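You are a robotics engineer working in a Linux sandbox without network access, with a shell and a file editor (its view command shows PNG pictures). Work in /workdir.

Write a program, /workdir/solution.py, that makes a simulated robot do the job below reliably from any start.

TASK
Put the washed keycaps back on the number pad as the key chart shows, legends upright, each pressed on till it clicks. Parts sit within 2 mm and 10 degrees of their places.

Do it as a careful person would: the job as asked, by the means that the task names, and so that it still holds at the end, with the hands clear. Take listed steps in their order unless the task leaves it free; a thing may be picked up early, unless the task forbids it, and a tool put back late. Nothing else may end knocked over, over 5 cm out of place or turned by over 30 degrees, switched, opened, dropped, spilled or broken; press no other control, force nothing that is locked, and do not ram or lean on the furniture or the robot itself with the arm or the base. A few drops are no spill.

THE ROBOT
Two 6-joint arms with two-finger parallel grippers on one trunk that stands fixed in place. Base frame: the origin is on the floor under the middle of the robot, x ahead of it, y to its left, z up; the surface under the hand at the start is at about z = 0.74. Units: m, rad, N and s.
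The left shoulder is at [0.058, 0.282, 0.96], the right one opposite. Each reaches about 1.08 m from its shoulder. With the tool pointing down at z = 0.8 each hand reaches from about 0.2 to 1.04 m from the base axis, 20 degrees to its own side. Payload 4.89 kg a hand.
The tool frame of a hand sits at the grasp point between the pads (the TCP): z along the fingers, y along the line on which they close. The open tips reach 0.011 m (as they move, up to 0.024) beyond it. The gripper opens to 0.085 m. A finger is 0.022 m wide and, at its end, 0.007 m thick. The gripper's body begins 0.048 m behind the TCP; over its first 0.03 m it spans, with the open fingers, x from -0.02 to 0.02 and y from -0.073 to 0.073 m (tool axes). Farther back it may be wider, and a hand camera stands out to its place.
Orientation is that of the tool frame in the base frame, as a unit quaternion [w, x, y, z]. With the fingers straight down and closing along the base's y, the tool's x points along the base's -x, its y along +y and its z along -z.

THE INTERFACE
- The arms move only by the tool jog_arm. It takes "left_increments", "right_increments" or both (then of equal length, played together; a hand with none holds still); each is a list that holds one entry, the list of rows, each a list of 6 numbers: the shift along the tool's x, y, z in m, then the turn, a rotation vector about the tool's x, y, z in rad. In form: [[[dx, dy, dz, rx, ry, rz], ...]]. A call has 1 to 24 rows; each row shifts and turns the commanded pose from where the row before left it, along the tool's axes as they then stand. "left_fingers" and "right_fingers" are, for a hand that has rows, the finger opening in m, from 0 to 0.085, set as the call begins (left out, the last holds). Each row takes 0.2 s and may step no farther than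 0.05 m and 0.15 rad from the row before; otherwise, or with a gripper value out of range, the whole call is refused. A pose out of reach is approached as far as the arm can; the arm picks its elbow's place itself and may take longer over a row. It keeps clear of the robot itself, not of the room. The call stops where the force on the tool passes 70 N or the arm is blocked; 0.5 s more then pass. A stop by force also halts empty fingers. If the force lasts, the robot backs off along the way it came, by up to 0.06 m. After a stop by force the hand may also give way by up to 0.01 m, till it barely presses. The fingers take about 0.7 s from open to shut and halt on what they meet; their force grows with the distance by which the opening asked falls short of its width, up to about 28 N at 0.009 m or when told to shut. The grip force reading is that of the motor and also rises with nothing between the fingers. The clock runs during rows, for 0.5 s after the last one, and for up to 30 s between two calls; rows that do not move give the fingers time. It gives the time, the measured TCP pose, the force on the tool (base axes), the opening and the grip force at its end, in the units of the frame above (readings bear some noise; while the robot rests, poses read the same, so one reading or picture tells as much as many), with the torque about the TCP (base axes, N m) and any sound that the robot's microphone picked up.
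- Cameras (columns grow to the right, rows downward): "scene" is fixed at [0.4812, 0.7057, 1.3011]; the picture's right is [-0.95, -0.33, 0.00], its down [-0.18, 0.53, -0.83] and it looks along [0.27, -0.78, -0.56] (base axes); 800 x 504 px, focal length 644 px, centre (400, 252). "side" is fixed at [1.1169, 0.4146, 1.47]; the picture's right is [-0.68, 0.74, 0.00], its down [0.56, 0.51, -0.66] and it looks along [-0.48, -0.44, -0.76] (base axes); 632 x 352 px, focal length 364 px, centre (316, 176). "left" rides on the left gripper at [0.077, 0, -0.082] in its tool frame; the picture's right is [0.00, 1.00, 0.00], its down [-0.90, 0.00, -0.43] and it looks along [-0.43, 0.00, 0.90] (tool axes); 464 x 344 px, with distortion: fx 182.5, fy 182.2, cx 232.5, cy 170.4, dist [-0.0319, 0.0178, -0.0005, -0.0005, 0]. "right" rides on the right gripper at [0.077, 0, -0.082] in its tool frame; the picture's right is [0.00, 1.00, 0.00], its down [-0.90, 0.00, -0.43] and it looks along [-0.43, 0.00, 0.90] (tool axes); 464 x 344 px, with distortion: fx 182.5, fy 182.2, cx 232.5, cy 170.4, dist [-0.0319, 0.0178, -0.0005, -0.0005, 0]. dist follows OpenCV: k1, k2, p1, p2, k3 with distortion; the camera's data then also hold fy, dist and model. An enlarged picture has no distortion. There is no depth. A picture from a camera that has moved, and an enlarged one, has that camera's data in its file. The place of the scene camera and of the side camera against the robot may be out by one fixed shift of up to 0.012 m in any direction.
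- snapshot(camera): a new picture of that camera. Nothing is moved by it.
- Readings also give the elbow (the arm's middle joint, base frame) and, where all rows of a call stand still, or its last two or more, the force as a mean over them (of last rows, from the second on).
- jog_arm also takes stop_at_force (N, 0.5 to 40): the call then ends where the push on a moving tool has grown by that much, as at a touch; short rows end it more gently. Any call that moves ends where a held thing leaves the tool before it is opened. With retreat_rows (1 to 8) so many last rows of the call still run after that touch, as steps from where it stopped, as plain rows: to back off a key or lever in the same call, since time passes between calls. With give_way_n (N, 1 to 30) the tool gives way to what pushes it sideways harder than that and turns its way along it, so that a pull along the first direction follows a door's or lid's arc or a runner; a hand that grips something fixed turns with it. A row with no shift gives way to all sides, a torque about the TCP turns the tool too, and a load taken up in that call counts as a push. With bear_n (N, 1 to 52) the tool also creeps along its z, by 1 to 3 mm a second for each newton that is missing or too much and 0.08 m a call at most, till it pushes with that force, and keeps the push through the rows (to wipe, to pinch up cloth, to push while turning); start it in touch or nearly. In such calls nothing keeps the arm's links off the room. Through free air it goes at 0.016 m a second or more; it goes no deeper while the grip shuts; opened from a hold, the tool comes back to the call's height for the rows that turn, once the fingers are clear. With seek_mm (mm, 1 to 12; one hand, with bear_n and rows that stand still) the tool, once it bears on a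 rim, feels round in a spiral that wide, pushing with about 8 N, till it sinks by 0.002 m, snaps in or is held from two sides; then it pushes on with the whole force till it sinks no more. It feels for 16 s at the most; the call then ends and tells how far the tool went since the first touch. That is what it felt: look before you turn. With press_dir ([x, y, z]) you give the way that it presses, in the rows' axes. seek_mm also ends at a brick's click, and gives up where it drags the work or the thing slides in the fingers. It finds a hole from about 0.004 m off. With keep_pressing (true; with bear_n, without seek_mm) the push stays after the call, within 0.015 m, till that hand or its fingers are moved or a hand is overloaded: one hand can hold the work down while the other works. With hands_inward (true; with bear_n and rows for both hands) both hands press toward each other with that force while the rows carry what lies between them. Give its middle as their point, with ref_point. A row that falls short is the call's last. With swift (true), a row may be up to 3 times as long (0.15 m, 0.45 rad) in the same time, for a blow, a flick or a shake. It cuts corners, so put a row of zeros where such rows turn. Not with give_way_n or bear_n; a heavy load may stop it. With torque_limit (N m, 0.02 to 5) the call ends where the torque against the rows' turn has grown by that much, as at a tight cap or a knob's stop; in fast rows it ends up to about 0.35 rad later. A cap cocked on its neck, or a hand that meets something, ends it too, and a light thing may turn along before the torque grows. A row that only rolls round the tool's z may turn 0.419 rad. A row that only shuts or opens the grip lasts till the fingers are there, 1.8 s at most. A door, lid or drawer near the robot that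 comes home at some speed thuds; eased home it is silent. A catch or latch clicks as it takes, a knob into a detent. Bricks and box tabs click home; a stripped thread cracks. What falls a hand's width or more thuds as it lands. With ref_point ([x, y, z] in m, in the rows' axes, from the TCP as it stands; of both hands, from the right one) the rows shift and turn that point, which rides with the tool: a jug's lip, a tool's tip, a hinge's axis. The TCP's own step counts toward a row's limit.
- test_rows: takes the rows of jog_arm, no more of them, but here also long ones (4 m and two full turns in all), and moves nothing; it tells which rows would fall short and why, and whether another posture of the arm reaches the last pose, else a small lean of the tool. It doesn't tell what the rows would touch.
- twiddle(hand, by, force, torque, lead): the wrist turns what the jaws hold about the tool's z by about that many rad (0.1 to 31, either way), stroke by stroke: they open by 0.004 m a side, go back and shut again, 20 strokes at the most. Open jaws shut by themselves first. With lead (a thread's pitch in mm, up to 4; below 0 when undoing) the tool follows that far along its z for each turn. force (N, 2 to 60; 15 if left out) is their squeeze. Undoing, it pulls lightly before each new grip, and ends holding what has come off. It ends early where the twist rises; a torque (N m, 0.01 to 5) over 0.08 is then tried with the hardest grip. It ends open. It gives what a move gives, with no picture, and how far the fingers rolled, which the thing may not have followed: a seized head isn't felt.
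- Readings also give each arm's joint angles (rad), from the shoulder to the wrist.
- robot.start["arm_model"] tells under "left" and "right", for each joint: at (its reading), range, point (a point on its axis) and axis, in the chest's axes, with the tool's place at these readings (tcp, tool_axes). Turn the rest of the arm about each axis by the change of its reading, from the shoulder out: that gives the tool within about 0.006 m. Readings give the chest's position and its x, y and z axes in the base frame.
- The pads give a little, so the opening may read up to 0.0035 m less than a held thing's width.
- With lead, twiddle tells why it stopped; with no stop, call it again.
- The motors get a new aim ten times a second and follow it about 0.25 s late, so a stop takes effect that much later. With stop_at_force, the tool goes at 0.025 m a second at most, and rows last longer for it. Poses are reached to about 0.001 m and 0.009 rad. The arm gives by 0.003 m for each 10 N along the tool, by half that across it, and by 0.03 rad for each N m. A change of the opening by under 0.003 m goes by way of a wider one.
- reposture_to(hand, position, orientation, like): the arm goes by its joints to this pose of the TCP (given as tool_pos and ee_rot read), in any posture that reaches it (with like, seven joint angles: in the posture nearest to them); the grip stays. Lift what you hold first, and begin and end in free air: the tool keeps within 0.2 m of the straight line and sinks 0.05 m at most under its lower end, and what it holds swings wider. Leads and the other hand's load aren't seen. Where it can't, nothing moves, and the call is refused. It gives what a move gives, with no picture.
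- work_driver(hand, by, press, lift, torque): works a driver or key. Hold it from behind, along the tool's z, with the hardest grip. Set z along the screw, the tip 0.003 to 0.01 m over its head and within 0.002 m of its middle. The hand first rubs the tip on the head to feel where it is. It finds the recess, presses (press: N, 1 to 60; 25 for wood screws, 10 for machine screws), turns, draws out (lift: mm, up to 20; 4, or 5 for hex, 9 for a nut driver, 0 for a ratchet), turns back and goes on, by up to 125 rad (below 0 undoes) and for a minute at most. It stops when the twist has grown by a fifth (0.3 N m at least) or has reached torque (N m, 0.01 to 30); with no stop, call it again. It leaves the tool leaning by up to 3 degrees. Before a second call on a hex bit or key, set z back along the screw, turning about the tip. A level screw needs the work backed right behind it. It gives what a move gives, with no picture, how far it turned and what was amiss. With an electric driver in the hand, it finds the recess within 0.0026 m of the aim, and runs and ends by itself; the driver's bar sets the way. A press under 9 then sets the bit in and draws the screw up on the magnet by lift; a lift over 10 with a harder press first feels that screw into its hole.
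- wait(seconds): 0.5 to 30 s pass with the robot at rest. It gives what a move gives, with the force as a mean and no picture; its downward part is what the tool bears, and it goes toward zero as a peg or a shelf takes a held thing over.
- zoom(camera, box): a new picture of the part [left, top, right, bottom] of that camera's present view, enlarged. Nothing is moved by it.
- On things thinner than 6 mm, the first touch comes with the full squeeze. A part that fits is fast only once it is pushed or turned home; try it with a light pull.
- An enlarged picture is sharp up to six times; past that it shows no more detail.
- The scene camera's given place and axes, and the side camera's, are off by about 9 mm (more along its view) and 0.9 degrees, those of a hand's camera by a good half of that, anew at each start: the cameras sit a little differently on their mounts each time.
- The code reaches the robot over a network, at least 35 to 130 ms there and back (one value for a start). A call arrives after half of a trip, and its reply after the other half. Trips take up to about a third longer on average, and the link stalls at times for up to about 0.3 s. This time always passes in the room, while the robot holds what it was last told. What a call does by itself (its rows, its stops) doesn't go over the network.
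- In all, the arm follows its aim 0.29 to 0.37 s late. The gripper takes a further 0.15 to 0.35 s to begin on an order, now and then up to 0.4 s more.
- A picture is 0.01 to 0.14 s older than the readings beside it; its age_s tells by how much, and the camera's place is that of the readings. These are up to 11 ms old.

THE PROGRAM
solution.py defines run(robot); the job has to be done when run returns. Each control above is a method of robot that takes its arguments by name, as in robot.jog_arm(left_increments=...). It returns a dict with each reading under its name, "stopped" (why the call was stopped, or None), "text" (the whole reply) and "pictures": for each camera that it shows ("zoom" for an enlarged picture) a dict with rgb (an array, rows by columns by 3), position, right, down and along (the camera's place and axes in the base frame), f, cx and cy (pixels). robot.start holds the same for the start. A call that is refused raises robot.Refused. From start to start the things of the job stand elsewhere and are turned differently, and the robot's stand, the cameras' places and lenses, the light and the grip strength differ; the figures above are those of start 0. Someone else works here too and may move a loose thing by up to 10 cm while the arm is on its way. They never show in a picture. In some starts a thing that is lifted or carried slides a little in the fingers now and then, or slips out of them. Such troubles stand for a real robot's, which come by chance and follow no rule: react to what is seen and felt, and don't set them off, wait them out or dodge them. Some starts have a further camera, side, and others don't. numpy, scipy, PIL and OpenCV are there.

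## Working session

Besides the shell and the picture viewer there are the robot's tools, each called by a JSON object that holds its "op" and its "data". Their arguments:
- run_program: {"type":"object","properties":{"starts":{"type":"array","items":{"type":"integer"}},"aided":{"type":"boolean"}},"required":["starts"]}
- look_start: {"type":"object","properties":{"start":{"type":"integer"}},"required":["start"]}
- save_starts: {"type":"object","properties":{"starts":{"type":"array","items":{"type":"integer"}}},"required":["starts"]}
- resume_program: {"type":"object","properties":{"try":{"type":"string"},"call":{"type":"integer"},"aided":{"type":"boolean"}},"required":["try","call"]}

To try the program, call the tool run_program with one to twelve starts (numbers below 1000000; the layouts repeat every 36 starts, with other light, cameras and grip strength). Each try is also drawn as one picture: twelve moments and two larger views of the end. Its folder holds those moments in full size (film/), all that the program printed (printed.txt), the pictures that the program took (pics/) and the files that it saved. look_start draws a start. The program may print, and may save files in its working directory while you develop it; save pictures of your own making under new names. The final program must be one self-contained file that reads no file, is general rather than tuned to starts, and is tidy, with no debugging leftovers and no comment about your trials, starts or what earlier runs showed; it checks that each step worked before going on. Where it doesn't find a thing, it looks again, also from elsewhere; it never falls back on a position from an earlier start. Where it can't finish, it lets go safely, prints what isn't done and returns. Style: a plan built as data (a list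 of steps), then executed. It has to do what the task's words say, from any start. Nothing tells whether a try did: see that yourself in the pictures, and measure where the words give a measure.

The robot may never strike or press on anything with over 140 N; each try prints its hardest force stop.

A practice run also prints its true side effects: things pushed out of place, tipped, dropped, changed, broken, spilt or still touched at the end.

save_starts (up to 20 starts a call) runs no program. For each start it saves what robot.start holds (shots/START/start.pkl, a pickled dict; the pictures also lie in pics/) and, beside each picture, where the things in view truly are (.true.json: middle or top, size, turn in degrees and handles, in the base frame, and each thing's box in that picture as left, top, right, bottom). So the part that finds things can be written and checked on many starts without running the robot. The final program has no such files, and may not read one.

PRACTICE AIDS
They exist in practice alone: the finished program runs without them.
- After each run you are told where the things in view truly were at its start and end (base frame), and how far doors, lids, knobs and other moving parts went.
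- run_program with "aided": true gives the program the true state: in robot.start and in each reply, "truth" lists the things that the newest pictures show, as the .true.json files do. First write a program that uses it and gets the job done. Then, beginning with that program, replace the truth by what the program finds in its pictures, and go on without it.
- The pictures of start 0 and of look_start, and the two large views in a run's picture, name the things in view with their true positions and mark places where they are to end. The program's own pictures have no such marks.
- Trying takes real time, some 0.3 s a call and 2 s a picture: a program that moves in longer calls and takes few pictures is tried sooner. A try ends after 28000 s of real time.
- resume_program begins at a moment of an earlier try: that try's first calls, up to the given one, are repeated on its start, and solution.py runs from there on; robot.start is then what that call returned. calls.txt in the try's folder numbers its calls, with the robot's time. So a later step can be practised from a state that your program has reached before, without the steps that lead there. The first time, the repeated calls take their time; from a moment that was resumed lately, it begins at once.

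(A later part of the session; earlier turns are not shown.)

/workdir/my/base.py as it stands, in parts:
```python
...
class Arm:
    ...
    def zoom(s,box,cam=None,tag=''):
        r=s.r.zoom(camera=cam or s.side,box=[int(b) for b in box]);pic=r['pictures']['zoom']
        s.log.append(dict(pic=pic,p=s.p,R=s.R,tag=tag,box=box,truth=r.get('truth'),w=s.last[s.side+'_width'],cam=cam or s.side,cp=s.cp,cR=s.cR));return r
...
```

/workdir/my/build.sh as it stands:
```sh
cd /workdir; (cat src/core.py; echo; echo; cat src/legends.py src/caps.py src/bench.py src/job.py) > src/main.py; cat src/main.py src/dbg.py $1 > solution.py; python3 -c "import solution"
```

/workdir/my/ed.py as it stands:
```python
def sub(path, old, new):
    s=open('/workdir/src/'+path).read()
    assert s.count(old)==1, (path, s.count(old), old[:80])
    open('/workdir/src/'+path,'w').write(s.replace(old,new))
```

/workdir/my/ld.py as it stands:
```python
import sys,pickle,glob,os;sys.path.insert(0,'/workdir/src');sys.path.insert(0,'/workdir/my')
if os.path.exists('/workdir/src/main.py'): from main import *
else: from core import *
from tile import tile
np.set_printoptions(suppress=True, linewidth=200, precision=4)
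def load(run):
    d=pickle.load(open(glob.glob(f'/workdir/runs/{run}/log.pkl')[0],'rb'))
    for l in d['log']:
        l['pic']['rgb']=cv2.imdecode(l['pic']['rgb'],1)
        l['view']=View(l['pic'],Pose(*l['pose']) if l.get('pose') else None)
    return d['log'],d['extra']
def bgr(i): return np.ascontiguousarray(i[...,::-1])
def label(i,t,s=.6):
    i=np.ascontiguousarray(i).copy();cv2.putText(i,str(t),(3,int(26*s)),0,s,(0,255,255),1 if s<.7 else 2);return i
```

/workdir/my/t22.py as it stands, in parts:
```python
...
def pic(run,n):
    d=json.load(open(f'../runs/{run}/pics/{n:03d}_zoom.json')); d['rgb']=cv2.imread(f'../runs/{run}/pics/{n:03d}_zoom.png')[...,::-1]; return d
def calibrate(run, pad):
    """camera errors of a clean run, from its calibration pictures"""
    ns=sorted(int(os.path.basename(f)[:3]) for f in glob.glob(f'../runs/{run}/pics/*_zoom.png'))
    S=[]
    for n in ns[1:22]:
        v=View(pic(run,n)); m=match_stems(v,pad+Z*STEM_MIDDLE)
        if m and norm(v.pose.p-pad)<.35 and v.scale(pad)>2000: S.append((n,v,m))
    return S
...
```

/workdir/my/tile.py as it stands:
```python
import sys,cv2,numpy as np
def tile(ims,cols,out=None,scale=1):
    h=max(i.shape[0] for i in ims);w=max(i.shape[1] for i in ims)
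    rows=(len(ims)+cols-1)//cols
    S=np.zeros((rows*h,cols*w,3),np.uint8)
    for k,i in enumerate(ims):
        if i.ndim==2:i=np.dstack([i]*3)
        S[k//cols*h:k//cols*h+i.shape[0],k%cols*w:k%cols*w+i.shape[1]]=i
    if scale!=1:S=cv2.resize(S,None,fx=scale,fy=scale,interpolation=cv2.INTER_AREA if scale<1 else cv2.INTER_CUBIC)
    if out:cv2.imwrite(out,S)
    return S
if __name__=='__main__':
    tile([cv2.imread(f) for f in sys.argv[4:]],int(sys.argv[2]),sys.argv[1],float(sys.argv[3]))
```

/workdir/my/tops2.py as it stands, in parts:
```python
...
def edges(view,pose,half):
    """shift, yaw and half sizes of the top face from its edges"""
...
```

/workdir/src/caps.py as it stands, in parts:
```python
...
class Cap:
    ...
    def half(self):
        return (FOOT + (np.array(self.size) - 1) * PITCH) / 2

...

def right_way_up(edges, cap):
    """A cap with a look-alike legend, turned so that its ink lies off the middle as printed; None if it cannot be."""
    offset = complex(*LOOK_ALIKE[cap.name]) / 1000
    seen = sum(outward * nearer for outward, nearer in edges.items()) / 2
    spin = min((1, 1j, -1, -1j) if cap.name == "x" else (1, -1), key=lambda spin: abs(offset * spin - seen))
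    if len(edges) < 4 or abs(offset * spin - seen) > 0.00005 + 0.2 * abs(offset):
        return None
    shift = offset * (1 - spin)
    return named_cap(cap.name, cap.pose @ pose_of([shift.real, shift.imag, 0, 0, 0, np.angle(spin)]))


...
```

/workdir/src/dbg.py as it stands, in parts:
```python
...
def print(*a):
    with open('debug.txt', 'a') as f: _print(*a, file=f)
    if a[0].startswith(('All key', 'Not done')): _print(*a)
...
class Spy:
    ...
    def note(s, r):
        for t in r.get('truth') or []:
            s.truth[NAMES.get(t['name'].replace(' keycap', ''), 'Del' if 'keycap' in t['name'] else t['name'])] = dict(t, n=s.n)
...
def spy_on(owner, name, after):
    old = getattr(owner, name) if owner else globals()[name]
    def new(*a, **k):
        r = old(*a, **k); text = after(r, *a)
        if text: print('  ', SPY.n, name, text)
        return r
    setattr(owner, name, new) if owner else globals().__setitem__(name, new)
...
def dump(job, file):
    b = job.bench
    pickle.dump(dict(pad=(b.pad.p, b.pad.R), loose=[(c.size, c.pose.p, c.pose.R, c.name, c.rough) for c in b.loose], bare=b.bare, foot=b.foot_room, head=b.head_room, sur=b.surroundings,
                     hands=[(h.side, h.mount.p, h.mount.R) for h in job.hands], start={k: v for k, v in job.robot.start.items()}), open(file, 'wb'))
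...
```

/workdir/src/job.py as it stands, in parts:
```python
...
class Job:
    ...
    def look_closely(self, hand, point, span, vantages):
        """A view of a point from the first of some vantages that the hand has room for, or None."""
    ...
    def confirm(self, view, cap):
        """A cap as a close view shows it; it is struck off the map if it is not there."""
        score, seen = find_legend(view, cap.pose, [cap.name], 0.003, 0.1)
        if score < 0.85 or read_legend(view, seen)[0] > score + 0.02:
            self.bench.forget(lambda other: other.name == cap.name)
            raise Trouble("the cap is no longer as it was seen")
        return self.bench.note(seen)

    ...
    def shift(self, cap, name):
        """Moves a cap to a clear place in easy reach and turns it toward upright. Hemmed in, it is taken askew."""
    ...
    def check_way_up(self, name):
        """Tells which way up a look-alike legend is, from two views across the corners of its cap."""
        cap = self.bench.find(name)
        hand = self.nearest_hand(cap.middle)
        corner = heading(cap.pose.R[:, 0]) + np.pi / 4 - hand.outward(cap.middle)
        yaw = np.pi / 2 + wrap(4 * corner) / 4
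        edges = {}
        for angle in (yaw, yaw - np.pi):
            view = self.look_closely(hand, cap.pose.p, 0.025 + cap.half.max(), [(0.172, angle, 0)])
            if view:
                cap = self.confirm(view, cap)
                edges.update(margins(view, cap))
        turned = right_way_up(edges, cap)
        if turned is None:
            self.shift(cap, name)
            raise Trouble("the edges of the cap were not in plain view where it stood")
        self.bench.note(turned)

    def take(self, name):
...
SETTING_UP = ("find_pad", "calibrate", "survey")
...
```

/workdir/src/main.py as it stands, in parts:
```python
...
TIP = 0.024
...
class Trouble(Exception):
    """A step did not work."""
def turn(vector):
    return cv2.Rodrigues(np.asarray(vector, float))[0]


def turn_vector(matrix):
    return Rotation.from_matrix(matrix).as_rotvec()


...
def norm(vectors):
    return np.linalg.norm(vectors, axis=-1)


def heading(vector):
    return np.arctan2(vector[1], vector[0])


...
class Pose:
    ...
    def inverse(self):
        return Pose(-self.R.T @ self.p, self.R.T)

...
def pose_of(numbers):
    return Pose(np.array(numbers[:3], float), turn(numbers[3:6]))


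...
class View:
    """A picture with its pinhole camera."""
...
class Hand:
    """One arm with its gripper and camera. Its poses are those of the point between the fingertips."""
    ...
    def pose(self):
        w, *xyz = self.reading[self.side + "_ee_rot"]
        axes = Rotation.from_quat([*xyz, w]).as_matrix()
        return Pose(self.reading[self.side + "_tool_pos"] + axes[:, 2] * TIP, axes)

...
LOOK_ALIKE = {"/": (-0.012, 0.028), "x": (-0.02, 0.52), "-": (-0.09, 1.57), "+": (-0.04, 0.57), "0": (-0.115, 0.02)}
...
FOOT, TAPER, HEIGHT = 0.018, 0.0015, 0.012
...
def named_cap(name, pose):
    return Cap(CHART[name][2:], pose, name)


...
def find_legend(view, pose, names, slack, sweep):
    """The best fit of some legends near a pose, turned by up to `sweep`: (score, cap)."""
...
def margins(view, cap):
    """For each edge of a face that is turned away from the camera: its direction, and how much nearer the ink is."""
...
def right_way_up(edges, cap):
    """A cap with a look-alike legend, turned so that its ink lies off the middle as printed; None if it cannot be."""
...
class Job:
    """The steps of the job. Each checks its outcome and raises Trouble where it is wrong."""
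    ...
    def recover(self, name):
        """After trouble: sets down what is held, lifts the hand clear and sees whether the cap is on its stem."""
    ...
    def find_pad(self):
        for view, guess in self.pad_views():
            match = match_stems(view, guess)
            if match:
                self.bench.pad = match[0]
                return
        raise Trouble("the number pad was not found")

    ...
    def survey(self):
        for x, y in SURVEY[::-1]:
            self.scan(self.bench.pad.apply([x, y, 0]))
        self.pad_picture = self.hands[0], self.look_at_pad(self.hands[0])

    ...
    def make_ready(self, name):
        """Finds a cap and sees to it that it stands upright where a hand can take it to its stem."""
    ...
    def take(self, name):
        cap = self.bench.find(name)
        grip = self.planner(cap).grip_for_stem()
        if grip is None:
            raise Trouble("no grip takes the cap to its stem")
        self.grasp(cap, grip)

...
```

View /workdir/my/o.png

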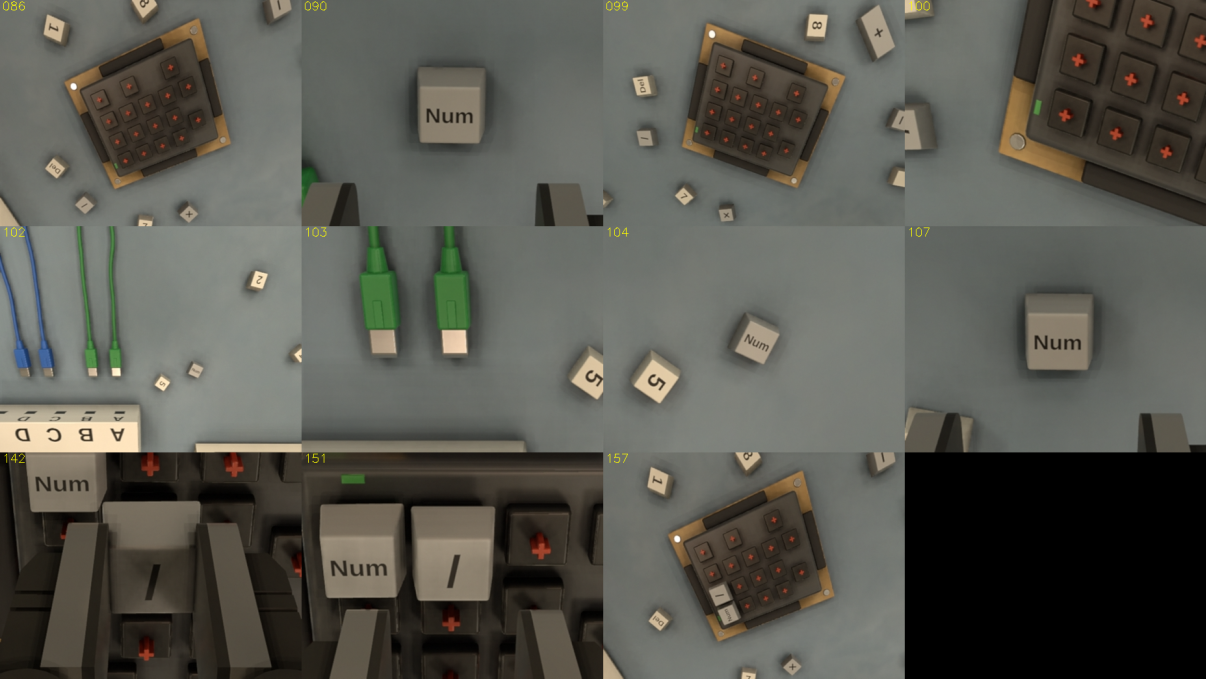

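```bash
cd /workdir/my; cat > t25.py <<'EOF'
from ld import *
rows=[]
for f in sorted(glob.glob('../runs/03[34]_*/log.pkl')):
    L=pickle.load(open(f,'rb'))['log']
    for side in ('left','right'):
        M=[l for l in L if l['cam']==side and l['pose'] and 'calibrate' not in l['stack']]
        if not M: continue
        D=[]
        for l in M:
            p=l['pic']; a=np.column_stack([p['right'],p['down'],p['along']]); d=Pose(np.array(p['position']),turn(turn_vector(a))).inverse()@Pose(*l['pose'])
            D.append([*d.p*1e3,*turn_vector(d.R)*1e3])
        D=np.array(D); D-=np.median(D,0)
        for l,d in zip(M,D): rows.append((norm(d[:3]),norm(d[3:]),f[8:20],l['n'],l['stack'][1:3]))
a=np.array([r[:2] for r in rows]); print(len(a),np.percentile(a,[50,90,99,99.9,100],axis=0))
for r in sorted(rows,reverse=True)[:5]: print(r)
EOF
python3 t25.py; cd ..; cat > src/exp11.py <<'EOF'

_plan = make_plan
def make_plan(job, done, failures): return [s for s in _plan(job, done, failures) if s[1] in ((), ('Num',), ('/',))]
spy_on(None, 'right_way_up', lambda r, edges, cap: '%s %s yaw %.1f' % (edges, cap.pose.p, np.degrees(heading(cap.pose.R[:, 0]))))
EOF
sh my/build.sh src/exp11.py
```

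```text
2720 [[0.3819 1.5066]
 [0.7017 2.6469]
 [1.1416 3.8658]
 [1.308  4.9009]
 [1.5076 5.6485]]
(np.float64(1.5075678654597406), np.float64(1.2677059391968708), '033_start36/', 237, ['sits_on_stem', 'put_on_stem'])
(np.float64(1.4533485178684276), np.float64(2.323731757663981), '034_start54/', 120, ['look_closely', 'check_way_up'])
(np.float64(1.335593894413229), np.float64(1.3874815469437916), '034_start66/', 263, ['put_on_stem', 'run'])
(np.float64(1.2972265163375514), np.float64(1.516916475829785), '033_start36/', 232, ['put_on_stem', 'run'])
(np.float64(1.2951965808614838), np.float64(1.5824947305076034), '034_start58/', 326, ['look_closely', 'look_at_pad'])
```

{"op": "run_program", "data": {"starts": [367493], "aided": true}}

```text
start 367493: the program ran to its end; ended at 187 s after 117 calls; force stops 0; side effects: none; picture: runs/036_start367493/film.png
truly, at the start (base frame, m): num lock keycap middle [0.857, -0.25, 0.746], turned 76.0 degrees; divide keycap middle [0.923, 0.099, 0.746], turned -69.0 degrees; times keycap middle [0.819, 0.152, 0.746], turned 117.0 degrees; minus keycap middle [0.69, 0.001, 0.746], turned -86.0 degrees; one keycap middle [0.872, -0.053, 0.746], turned 47.0 degrees; two keycap middle [0.79, -0.126, 0.746], turned -102.0 degrees; three keycap middle [0.633, 0.204, 0.746], turned -25.0 degrees; four keycap middle [0.969, 0.19, 0.746], turned -30.0 degrees; five keycap middle [0.911, -0.234, 0.746], turned -35.0 degrees; six keycap middle [0.682, 0.199, 0.746], turned 5.0 degrees; seven keycap middle [0.871, 0.148, 0.746], turned 150.0 degrees; eight keycap middle [0.794, -0.041, 0.746], turned 105.0 degrees; nine keycap middle [0.667, -0.09, 0.746], turned 41.0 degrees; plus keycap middle [0.745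, -0.052, 0.746], turned 52.0 degrees; enter keycap middle [0.837, 0.244, 0.746], turned -49.0 degrees; zero keycap middle [0.651, 0.047, 0.746], turned -171.0 degrees
truly, at the end (base frame, m): num lock keycap middle [0.858, 0.069, 0.771], turned -88.0 degrees; divide keycap middle [0.858, 0.05, 0.771], turned -90.0 degrees; times keycap middle [0.819, 0.152, 0.746], turned 117.0 degrees; minus keycap middle [0.69, 0.001, 0.746], turned -86.0 degrees; one keycap middle [0.872, -0.053, 0.746], turned 47.0 degrees; two keycap middle [0.79, -0.126, 0.746], turned -102.0 degrees; three keycap middle [0.633, 0.204, 0.746], turned -25.0 degrees; four keycap middle [0.969, 0.19, 0.746], turned -30.0 degrees; five keycap middle [0.911, -0.234, 0.746], turned -35.0 degrees; six keycap middle [0.682, 0.199, 0.746], turned 5.0 degrees; seven keycap middle [0.871, 0.148, 0.746], turned 150.0 degrees; eight keycap middle [0.794, -0.041, 0.746], turned 105.0 degrees; nine keycap middle [0.667, -0.09, 0.746], turned 41.0 degrees; plus keycap middle [0.745, -0.052, 0.746], turned 52.0 degrees; enter keycap middle [0.837, 0.244, 0.746], turned -49.0 degrees; zero keycap middle [0.651, 0.047, 0.746], turned -171.0 degrees
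Not done, these caps are not clicked on: x, -, 7, 8, 9, +, 4, 5, 6, 1, 2, 3, Enter, 0, Del
```

```bash
cd /workdir; cut -c1-330 runs/036_start367493/debug.txt
```

```text
   21 fit_mount 9 views pad [0.82   0.0399 0.7401] miss 0.29
   40 fit_mount 9 views pad [0.82   0.0399 0.7401] miss 0.19
   72 survey missing []
   79 grasp right cost 0.4 tilt 0.12 w 0.0157 F 4.4 held [-0.2 -0.  -3.6] Num at [ 0.857 -0.248  0.746] lean 0 | true-est [-0.   0.4 -0.1] yaw -0 tilt 1
   98 right_way_up / 4 edges, turned 180, seen (-0.003-0.02j)
   98 right_way_up {(-0-1j): np.float64(2.0336339645893987e-05), (1+0j): np.float64(-4.981835263620482e-06), 1j: np.float64(-1.9154461269067013e-05), (-1+0j): np.float64(6.279232943015245e-07)} [0.9236 0.0995 0.7521] yaw 110.1
   103 grasp left cost 0.1 tilt -0.06 w 0.0158 F 14.6 held [-0.6  0.  -4.1] / at [0.923 0.099 0.746] lean 0 | true-est [-0.3  0.4 -0.1] yaw -0 tilt 0
Not done, these caps are not clicked on: x, -, 7, 8, 9, +, 4, 5, 6, 1, 2, 3, Enter, 0, Del
real 208 cpu 9
```

```bash
cd /workdir/my; cat > t26.py <<'EOF'
from ld import *
from multiprocessing import Pool
def picpose(p): return Pose(np.array(p['position']),turn(turn_vector(np.column_stack([p['right'],p['down'],p['along']]))))
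def one(f):
    L=pickle.load(open(f,'rb'))['log']; out=[]; err={}
    for side in ('left','right'):
        M=[l for l in L if l['cam']==side and l['pose'] and 'calibrate' not in l['stack']]
        if M: err[side]=pose_of(np.median([[*d.p,*turn_vector(d.R)] for d in (picpose(l['pic']).inverse()@Pose(*l['pose']) for l in M)],0))
    W=[l for l in L if 'check_way_up' in l['stack'] and 'look_closely' in l['stack']]
    for a,b in zip(W,W[1:]):
        if a['tag']!=b['tag'] or b['n']-a['n']>3 or 'state' not in a: continue
        out.append(dict(run=f.split('/')[2],name=a['tag'],cap=[c for c in a['state']['loose'] if c[3]==a['tag']][0],views=[dict(pic=l['pic'],read=l['pose'],own=(lambda q:(q.p,q.R))(picpose(l['pic'])@err[l['cam']])) for l in (a,b)]))
    return out
with Pool(4) as p: D=sum(p.map(one,sorted(glob.glob('../runs/03[0346]_*/log.pkl'))),[])
pickle.dump(D,open('wayup.pkl','wb')); print(len(D))
EOF
python3 t26.py; cat > t27.py <<'EOF'
from ld import *
D=pickle.load(open('wayup.pkl','rb'))
def pose_for(v,mode):
    r,o=Pose(*v['read']),Pose(*v['own']); d=r.inverse()@o
    return r@Pose(d.p*mode,turn(turn_vector(d.R)*mode))
if __name__=='__main__':
  for mode in (0,.5,1):
    res={n:[] for n in LOOK_ALIKE}; gap=[]
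    for d in D:
        cap=named_cap(d['name'],Pose(*d['cap'][1:3])); edges={}; P=[]
        for v in d['views']:
            view=View(dict(v['pic'],rgb=cv2.imdecode(v['pic']['rgb'],1)),pose_for(v,mode))
            s,cap=find_legend(view,cap.pose,[cap.name],.003,.1); edges.update(margins(view,cap)); P.append(cap.pose.p)
        seen=sum(o*m for o,m in edges.items())*500; off=complex(*LOOK_ALIKE[cap.name])
        res[cap.name].append(min((seen*k-off for k in ((1,1j,-1,-1j) if cap.name=='x' else (1,-1))),key=abs)); gap.append(norm(P[0]-P[1])*1e3)
    print(mode,'gap',np.percentile(gap,[50,90,100]),{n:(len(r),float(np.round(np.std(r),4))) for n,r in res.items()})
EOF
python3 t27.py; cd ..; cat > solution.py <<'EOF'
def run(robot):
    print({k: robot.start[k] for k in ("clock", "left_tool_pos", "left_ee_rot")})
    for i in range(3):
        p = robot.zoom(camera="left", box=[100, 100, 200, 174])["pictures"]["zoom"]
        print(p["position"], p["along"], p["age_s"] if "age_s" in p else "")
        r = robot.wait(seconds=0.5)
        print({k: r[k] for k in ("clock", "left_tool_pos", "left_ee_rot")})
EOF
```

```text
190
0 gap [0.2804 0.559  0.8402] {'/': (41, 0.0112), 'x': (37, 0.0121), '-': (37, 0.0133), '+': (37, 0.0144), '0': (38, 0.0135)}
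0.5 gap [0.375  0.625  1.0607] {'/': (41, 0.0099), 'x': (37, 0.0128), '-': (37, 0.0135), '+': (37, 0.0125), '0': (38, 0.013)}
1 gap [0.5154 0.952  1.7678] {'/': (41, 0.0114), 'x': (37, 0.0158), '-': (37, 0.0153), '+': (37, 0.0168), '0': (38, 0.0158)}
```

{"op": "resume_program", "data": {"try": "035_start367493", "call": 105}}

```text
start 367493: the program ran to its end; ended at 166 s after 6 calls; force stops 0; side effects: none; picture: runs/037_start367493/film.png
truly, at the start (base frame, m): num lock keycap middle [0.857, -0.25, 0.746], turned 76.0 degrees; divide keycap middle [0.923, 0.099, 0.746], turned -69.0 degrees; times keycap middle [0.819, 0.152, 0.746], turned 117.0 degrees; minus keycap middle [0.69, 0.001, 0.746], turned -86.0 degrees; one keycap middle [0.872, -0.053, 0.746], turned 47.0 degrees; two keycap middle [0.79, -0.126, 0.746], turned -102.0 degrees; three keycap middle [0.633, 0.204, 0.746], turned -25.0 degrees; four keycap middle [0.969, 0.19, 0.746], turned -30.0 degrees; five keycap middle [0.911, -0.234, 0.746], turned -35.0 degrees; six keycap middle [0.682, 0.199, 0.746], turned 5.0 degrees; seven keycap middle [0.871, 0.148, 0.746], turned 150.0 degrees; eight keycap middle [0.794, -0.041, 0.746], turned 105.0 degrees; nine keycap middle [0.667, -0.09, 0.746], turned 41.0 degrees; plus keycap middle [0.745, -0.052, 0.746], turned 52.0 degrees; enter keycap middle [0.837, 0.244, 0.746], turned -49.0 degrees; zero keycap middle [0.651, 0.047, 0.746], turned -171.0 degrees
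truly, at the end (base frame, m): num lock keycap middle [0.858, 0.069, 0.771], turned -89.0 degrees; divide keycap middle [0.923, 0.099, 0.746], turned -69.0 degrees; times keycap middle [0.819, 0.152, 0.746], turned 117.0 degrees; minus keycap middle [0.69, 0.001, 0.746], turned -86.0 degrees; one keycap middle [0.872, -0.053, 0.746], turned 47.0 degrees; two keycap middle [0.79, -0.126, 0.746], turned -102.0 degrees; three keycap middle [0.633, 0.204, 0.746], turned -25.0 degrees; four keycap middle [0.969, 0.19, 0.746], turned -30.0 degrees; five keycap middle [0.911, -0.234, 0.746], turned -35.0 degrees; six keycap middle [0.682, 0.199, 0.746], turned 5.0 degrees; seven keycap middle [0.871, 0.148, 0.746], turned 150.0 degrees; eight keycap middle [0.794, -0.041, 0.746], turned 105.0 degrees; nine keycap middle [0.667, -0.09, 0.746], turned 41.0 degrees; plus keycap middle [0.745, -0.052, 0.746], turned 52.0 degrees; enter keycap middle [0.837, 0.244, 0.746], turned -49.0 degrees; zero keycap middle [0.651, 0.047, 0.746], turned -171.0 degrees
{'clock': 162.8, 'left_tool_pos': [0.916, 0.0952, 0.831], 'left_ee_rot': [0.017, -0.536, 0.844, -0.016]}
[0.8792 0.0263 0.9118] [ 0.2243  0.3798 -0.8974] 0.098
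{'clock': 164.0, 'left_tool_pos': [0.916, 0.0953, 0.8311], 'left_ee_rot': [0.017, -0.536, 0.844, -0.016]}
[0.8791 0.0264 0.9119] [ 0.2246  0.3797 -0.8974] 0.099
{'clock': 165.1, 'left_tool_pos': [0.916, 0.0953, 0.8311], 'left_ee_rot': [0.017, -0.536, 0.844, -0.016]}
[0.8791 0.0264 0.9119] [ 0.2246  0.3797 -0.8974] 0.104
{'clock': 166.2, 'left_tool_pos': [0.916, 0.0953, 0.8311], 'left_ee_rot': [0.017, -0.536, 0.844, -0.016]}
```

{"op": "resume_program", "data": {"try": "035_start367493", "call": 108}}

```text
start 367493: the program ran to its end; ended at 173 s after 6 calls; force stops 0; side effects: none; picture: runs/038_start367493/film.png
truly, at the start (base frame, m): num lock keycap middle [0.857, -0.25, 0.746], turned 76.0 degrees; divide keycap middle [0.923, 0.099, 0.746], turned -69.0 degrees; times keycap middle [0.819, 0.152, 0.746], turned 117.0 degrees; minus keycap middle [0.69, 0.001, 0.746], turned -86.0 degrees; one keycap middle [0.872, -0.053, 0.746], turned 47.0 degrees; two keycap middle [0.79, -0.126, 0.746], turned -102.0 degrees; three keycap middle [0.633, 0.204, 0.746], turned -25.0 degrees; four keycap middle [0.969, 0.19, 0.746], turned -30.0 degrees; five keycap middle [0.911, -0.234, 0.746], turned -35.0 degrees; six keycap middle [0.682, 0.199, 0.746], turned 5.0 degrees; seven keycap middle [0.871, 0.148, 0.746], turned 150.0 degrees; eight keycap middle [0.794, -0.041, 0.746], turned 105.0 degrees; nine keycap middle [0.667, -0.09, 0.746], turned 41.0 degrees; plus keycap middle [0.745, -0.052, 0.746], turned 52.0 degrees; enter keycap middle [0.837, 0.244, 0.746], turned -49.0 degrees; zero keycap middle [0.651, 0.047, 0.746], turned -171.0 degrees
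truly, at the end (base frame, m): num lock keycap middle [0.858, 0.069, 0.771], turned -89.0 degrees; divide keycap middle [0.923, 0.099, 0.746], turned -69.0 degrees; times keycap middle [0.819, 0.152, 0.746], turned 117.0 degrees; minus keycap middle [0.69, 0.001, 0.746], turned -86.0 degrees; one keycap middle [0.872, -0.053, 0.746], turned 47.0 degrees; two keycap middle [0.79, -0.126, 0.746], turned -102.0 degrees; three keycap middle [0.633, 0.204, 0.746], turned -25.0 degrees; four keycap middle [0.969, 0.19, 0.746], turned -30.0 degrees; five keycap middle [0.911, -0.234, 0.746], turned -35.0 degrees; six keycap middle [0.682, 0.199, 0.746], turned 5.0 degrees; seven keycap middle [0.871, 0.148, 0.746], turned 150.0 degrees; eight keycap middle [0.794, -0.041, 0.746], turned 105.0 degrees; nine keycap middle [0.667, -0.09, 0.746], turned 41.0 degrees; plus keycap middle [0.745, -0.052, 0.746], turned 52.0 degrees; enter keycap middle [0.837, 0.244, 0.746], turned -49.0 degrees; zero keycap middle [0.651, 0.047, 0.746], turned -171.0 degrees
{'clock': 169.4, 'left_tool_pos': [0.9224, 0.103, 0.8305], 'left_ee_rot': [0.019, 0.844, 0.536, 0.017]}
[0.9505 0.1737 0.9129] [-0.136  -0.4035 -0.9048] 0.08
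{'clock': 170.5, 'left_tool_pos': [0.9224, 0.103, 0.8305], 'left_ee_rot': [0.019, 0.843, 0.537, 0.017]}
[0.9505 0.1737 0.9129] [-0.1361 -0.4035 -0.9048] 0.095
{'clock': 171.7, 'left_tool_pos': [0.9224, 0.103, 0.8305], 'left_ee_rot': [0.019, 0.843, 0.537, 0.017]}
[0.9505 0.1737 0.9129] [-0.1361 -0.4035 -0.9048] 0.1
{'clock': 172.8, 'left_tool_pos': [0.9224, 0.103, 0.8305], 'left_ee_rot': [0.019, 0.843, 0.537, 0.017]}
```

```bash
cd /workdir/my; cat > t28.py <<'EOF'
from t22 import *
run='035_start367493'
log,extra=load('036_start367493'); mp,mR,_=extra['mounts']['left']; mount=Pose(mp,mR)
def tip(p,q):
    R=Rotation.from_quat([*q[1:],q[0]]).as_matrix(); return Pose(np.array(p)+R[:,2]*TIP,R)
V=[View(pic(run,n),tip(p,q)@mount) for n,p,q in ((128,[0.916, 0.0952, 0.831],[0.017, -0.536, 0.844, -0.016]),(132,[0.9224, 0.103, 0.8305],[0.019, 0.844, 0.536, 0.017]))]
for flip in (0,180):
    cap=named_cap('/',pose_of([.923,.099,.7401+HEIGHT,0,0,np.radians(-69+flip)])); edges={}
    for v in V:
        s,cap=find_legend(v,cap.pose,['/'],.003,.1); e=dict(margins(v,cap)); edges.update(e); print(round(s,3),cap.pose.p,round(np.degrees(heading(cap.pose.R[:,0])),1),{k:float(round(x*1e3,3)) for k,x in e.items()})
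    r=right_way_up(edges,cap)
    print(flip,np.round(sum(o*m for o,m in edges.items())*500,3), r and np.degrees(heading(r.pose.R[:,0])))
ns=sorted(int(os.path.basename(f)[:3]) for f in glob.glob('../runs/036_start367493/pics/*_zoom.png'))
for n,l in list(zip(ns,log))[-8:]: print(n,l['stack'][1:3],l['pic']['position'],round(np.degrees(heading(l['pic']['right']))))
EOF
python3 t28.py
```

```text
0.993 [0.9233 0.099  0.7521] -69.9 {1j: 0.011, (-1+0j): -0.01}
0.993 [0.9232 0.0992 0.7521] -69.9 {(-0-1j): -0.027, (1+0j): 0.003}
0 (0.006+0.019j) -69.85943669269622
0.992 [0.9234 0.099  0.7521] 110.1 {(-0-1j): 0.012, (1+0j): -0.009}
0.991 [0.9233 0.0993 0.7521] 110.1 {1j: -0.027, (-1+0j): 0.004}
180 (-0.006-0.019j) -69.85943669269624
111 ['look_closely', 'look_at_pad'] [0.8058 0.0189 1.0307] -161
115 ['look_closely', 'check_way_up'] [0.881  0.0277 0.9122] 155
119 ['look_closely', 'check_way_up'] [0.9502 0.1744 0.9136] -25
121 ['grasp', 'new'] [0.8449 0.0706 0.9062] 110
127 ['put_on_stem', 'run'] [0.7745 0.0495 0.9073] 90
132 ['sits_on_stem', 'put_on_stem'] [0.7748 0.0491 0.9076] 90
136 ['look_closely', 'look_at_pad'] [0.8118 0.025  1.0338] 158
139 ['look_closely', 'look_at_pad'] [0.8117 0.025  1.0337] 158
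```

```bash
cd /workdir/my; cat > t29.py <<'EOF'
from t27 import *
rows=[]
for d in D:
    r=[]
    for mode in (0,1):
        cap=named_cap(d['name'],Pose(*d['cap'][1:3])); edges={}
        for v in d['views']:
            view=View(dict(v['pic'],rgb=cv2.imdecode(v['pic']['rgb'],1)),pose_for(v,mode))
            s,cap=find_legend(view,cap.pose,[cap.name],.003,.1); e=dict(margins(view,cap)); edges.update(e)
        seen=sum(o*m for o,m in edges.items())*500; off=complex(*LOOK_ALIKE[cap.name]); diag=sum(e)/abs(sum(e))
        res=min((seen-off*k for k in ((1,1j,-1,-1j) if cap.name=='x' else (1,-1))),key=abs)/diag
        r+=[res.real,res.imag]
    dz=[(v['own'][0]-v['read'][0])*1e3 for v in d['views']]
    rows.append(r+[*(dz[1]-dz[0]), d['name'] in '/x-'])
a=np.array(rows); a=a[a[:,-1]>0]
print('std',a.std(0)); print('max',abs(a).max(0)); print(np.corrcoef(a[:,:7].T)[[0,2]]); print(np.polyfit(a[:,6],a[:,0],1),np.polyfit(a[:,6],a[:,2],1))
print(a[np.argsort(-abs(a[:,6]))[:5]])
EOF
python3 t29.py
```

```text
std [0.0103 0.0076 0.0118 0.0084 0.4881 0.4277 0.2357 0.    ]
max [0.0316 0.0231 0.0446 0.0238 1.4633 1.1413 0.6286 1.    ]
[[ 1.      0.1462  0.6069  0.0799 -0.2053 -0.0044  0.2863]
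 [ 0.6069  0.2832  1.      0.1973 -0.1873  0.0834 -0.188 ]]
[0.0125 0.0034] [-0.0094  0.0034]
[[ 0.0095  0.0019  0.0032  0.0013 -0.3917  0.0744  0.6286  1.    ]
 [-0.0095  0.008   0.0082  0.0129  0.258   0.488  -0.5342  1.    ]
 [-0.0072 -0.0032  0.0026 -0.0011 -0.3657 -0.6926 -0.501   1.    ]
 [-0.011   0.0231  0.0087  0.0155 -0.8433  0.1119 -0.4911  1.    ]
 [ 0.0156 -0.0009  0.0041 -0.0036 -0.3515  0.1951  0.4845  1.    ]]
```

```bash
cd /workdir/my; cat > t30.py <<'EOF'
from t22 import *
import main
run='035_start367493'
start=pickle.load(open('../runs/036_start367493/bench.pkl','rb'))['start']
ns=sorted(int(os.path.basename(f)[:3]) for f in glob.glob(f'../runs/{run}/pics/*_zoom.png')); it=iter(ns)
class R:
    Refused=KeyError
    def snapshot(camera):
        d=json.load(open(f'../runs/{run}/pics/001_scene.json')); d['rgb']=cv2.imread(f'../runs/{run}/pics/001_scene.png')[...,::-1]; return dict(pictures={camera:d})
    def zoom(camera,box): return dict(pictures=dict(zoom=pic(run,next(it))))
R.start=start
def setpose(h,p):
    x,y,z,w=Rotation.from_matrix(p.R).as_quat(); h.reading={**h.reading,h.side+'_ee_rot':[w,x,y,z],h.side+'_tool_pos':p.p-p.R[:,2]*TIP}
shuts=[0]
def move(h,*g,fingers=None,**k):
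    if g: h.aim=g[-1]; setpose(h,g[-1])
    if fingers==0 and not g: shuts[0]+=1
    if fingers is not None: h.reading={**h.reading,h.side+'_width':max(fingers,0 if shuts[0]==1 else .016),h.side+'_finger_force':5}
    h.heard='snap'
def look(h,point,span):
    n=next(it); v=View(pic(run,n)); p=v.pose@h.nominal.inverse()
    if norm(p.p-h.aim.p)>.005: print('off',n,h.side,p.p,h.aim.p)
    setpose(h,p); v.pose=p@h.mount; h.n=n; return v
Hand.move,Hand.look=move,look
j=Job(R)
for h in j.arms: h.nominal=h.mount
rw=main.right_way_up
def spy(edges,cap):
    r=rw(edges,cap); print(j.active.side,j.active.n,{k:float(round(x*1e3,3)) for k,x in edges.items()},np.round(sum(o*m for o,m in edges.items())*500,3),np.degrees(heading(cap.pose.R[:,0])),np.degrees(heading(r.pose.R[:,0]))); return r
main.right_way_up=spy
j.find_pad(); j.calibrate(); print(j.bench.pad.p); j.survey(); print(j.bench.missing,j.active.n)
try: j.make_ready('Num'); j.take('Num')
except Trouble as t: print(t); j.recover('Num')
for a in 'make_ready take put_on_stem press inspect'.split(): getattr(j,a)('Num')
for a in 'make_ready check_way_up take'.split(): getattr(j,a)('/')
EOF
python3 t30.py
```

```text
[0.8197 0.0396 0.7408]
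[] 86
the fingers did not get the cap
left 132 {(-0-1j): 0.016, (1+0j): 0.012, 1j: -0.03, (-1+0j): 0.002} (0.005-0.023j) 111.01180382646605 -68.98819617353396
```

```bash
cd /workdir/my; python3 - <<'EOF'
from ed import sub
sub('caps.py','''def right_way_up(edges, cap):
    """A cap with a look-alike legend, turned so that its ink lies off the middle as printed; None if it cannot be."""
    offset = complex(*LOOK_ALIKE[cap.name]) / 1000
    seen = sum(outward * nearer for outward, nearer in edges.items()) / 2
    spin = min((1, 1j, -1, -1j) if cap.name == "x" else (1, -1), key=lambda spin: abs(offset * spin - seen))
    if len(edges) < 4 or abs(offset * spin - seen) > 0.00005 + 0.2 * abs(offset):
''','''def right_way_up(offsets, cap):
    """A look-alike cap, turned so that the measured offsets of its ink are as printed; None while there is doubt."""
    offset, seen = complex(*LOOK_ALIKE[cap.name]) / 1000, np.mean(offsets)
    spin = min((1, 1j, -1, -1j) if cap.name == "x" else (1, -1), key=lambda spin: abs(offset * spin - seen))
    evidence = (sum(offsets) / (offset * spin)).real * abs(offset)
    if evidence < 0.00008 or abs(offset * spin - seen) > 0.00005 + 0.2 * abs(offset):
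''')
sub('job.py','''        """Tells which way up a look-alike legend is, from two views across the corners of its cap."""''',
'''        """Tells which way up a look-alike legend is, from pairs of views across the corners of its cap."""''')
sub('job.py','''        edges = {}
        for angle in (yaw, yaw - np.pi):
            view = self.look_closely(hand, cap.pose.p, 0.025 + cap.half.max(), [(0.172, angle, 0)])
            if view:
                cap = self.confirm(view, cap)
                edges.update(margins(view, cap))
        turned = right_way_up(edges, cap)
        if turned is None:
            self.shift(cap, name)
            raise Trouble("the edges of the cap were not in plain view where it stood")
        self.bench.note(turned)
''','''        offsets = []
        for change in (0, 0.1, -0.1, 0.05, -0.05):
            edges = {}
            for angle in (yaw + change, yaw + change - np.pi):
                view = self.look_closely(hand, cap.pose.p, 0.025 + cap.half.max(), [(0.172, angle, 0)])
                if view:
                    cap = self.confirm(view, cap)
                    edges.update(margins(view, cap))
            if len(edges) < 4:
                break
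            offsets.append(sum(outward * nearer for outward, nearer in edges.items()) / 2)
            turned = right_way_up(offsets, cap)
            if turned:
                self.bench.note(turned)
                return
        self.shift(cap, name)
        raise Trouble("the way up of the cap could not be told where it stood")
''')
EOF
cd ..; python3 - <<'EOF'
import re
s=open('src/dbg.py').read()
s=re.sub(r"spy_on\(None, 'right_way_up'.*\n", "spy_on(None, 'right_way_up', lambda r, offs, cap: '%s pair %d turned %s seen %s' % (cap.name, len(offs), r and round(np.degrees(heading(cap.pose.R.T @ r.pose.R[:, 0]))), np.round(offs[-1] * 1e3, 3)))\n", s)
open('src/dbg.py','w').write(s)
EOF
cat > src/exp11.py <<'EOF'

_plan = make_plan
def make_plan(job, done, failures): return [] if failures['/'] else [s for s in _plan(job, done, failures) if s[0] in SETTING_UP or s in (('make_ready', ('/',)), ('check_way_up', ('/',)))]
_rw = right_way_up
def right_way_up(offs, cap):
    r = _rw(offs, cap)
    return (r or cap) if len(offs) == 5 else None
EOF
sh my/build.sh src/exp11.py
```

```text
(no output)
```

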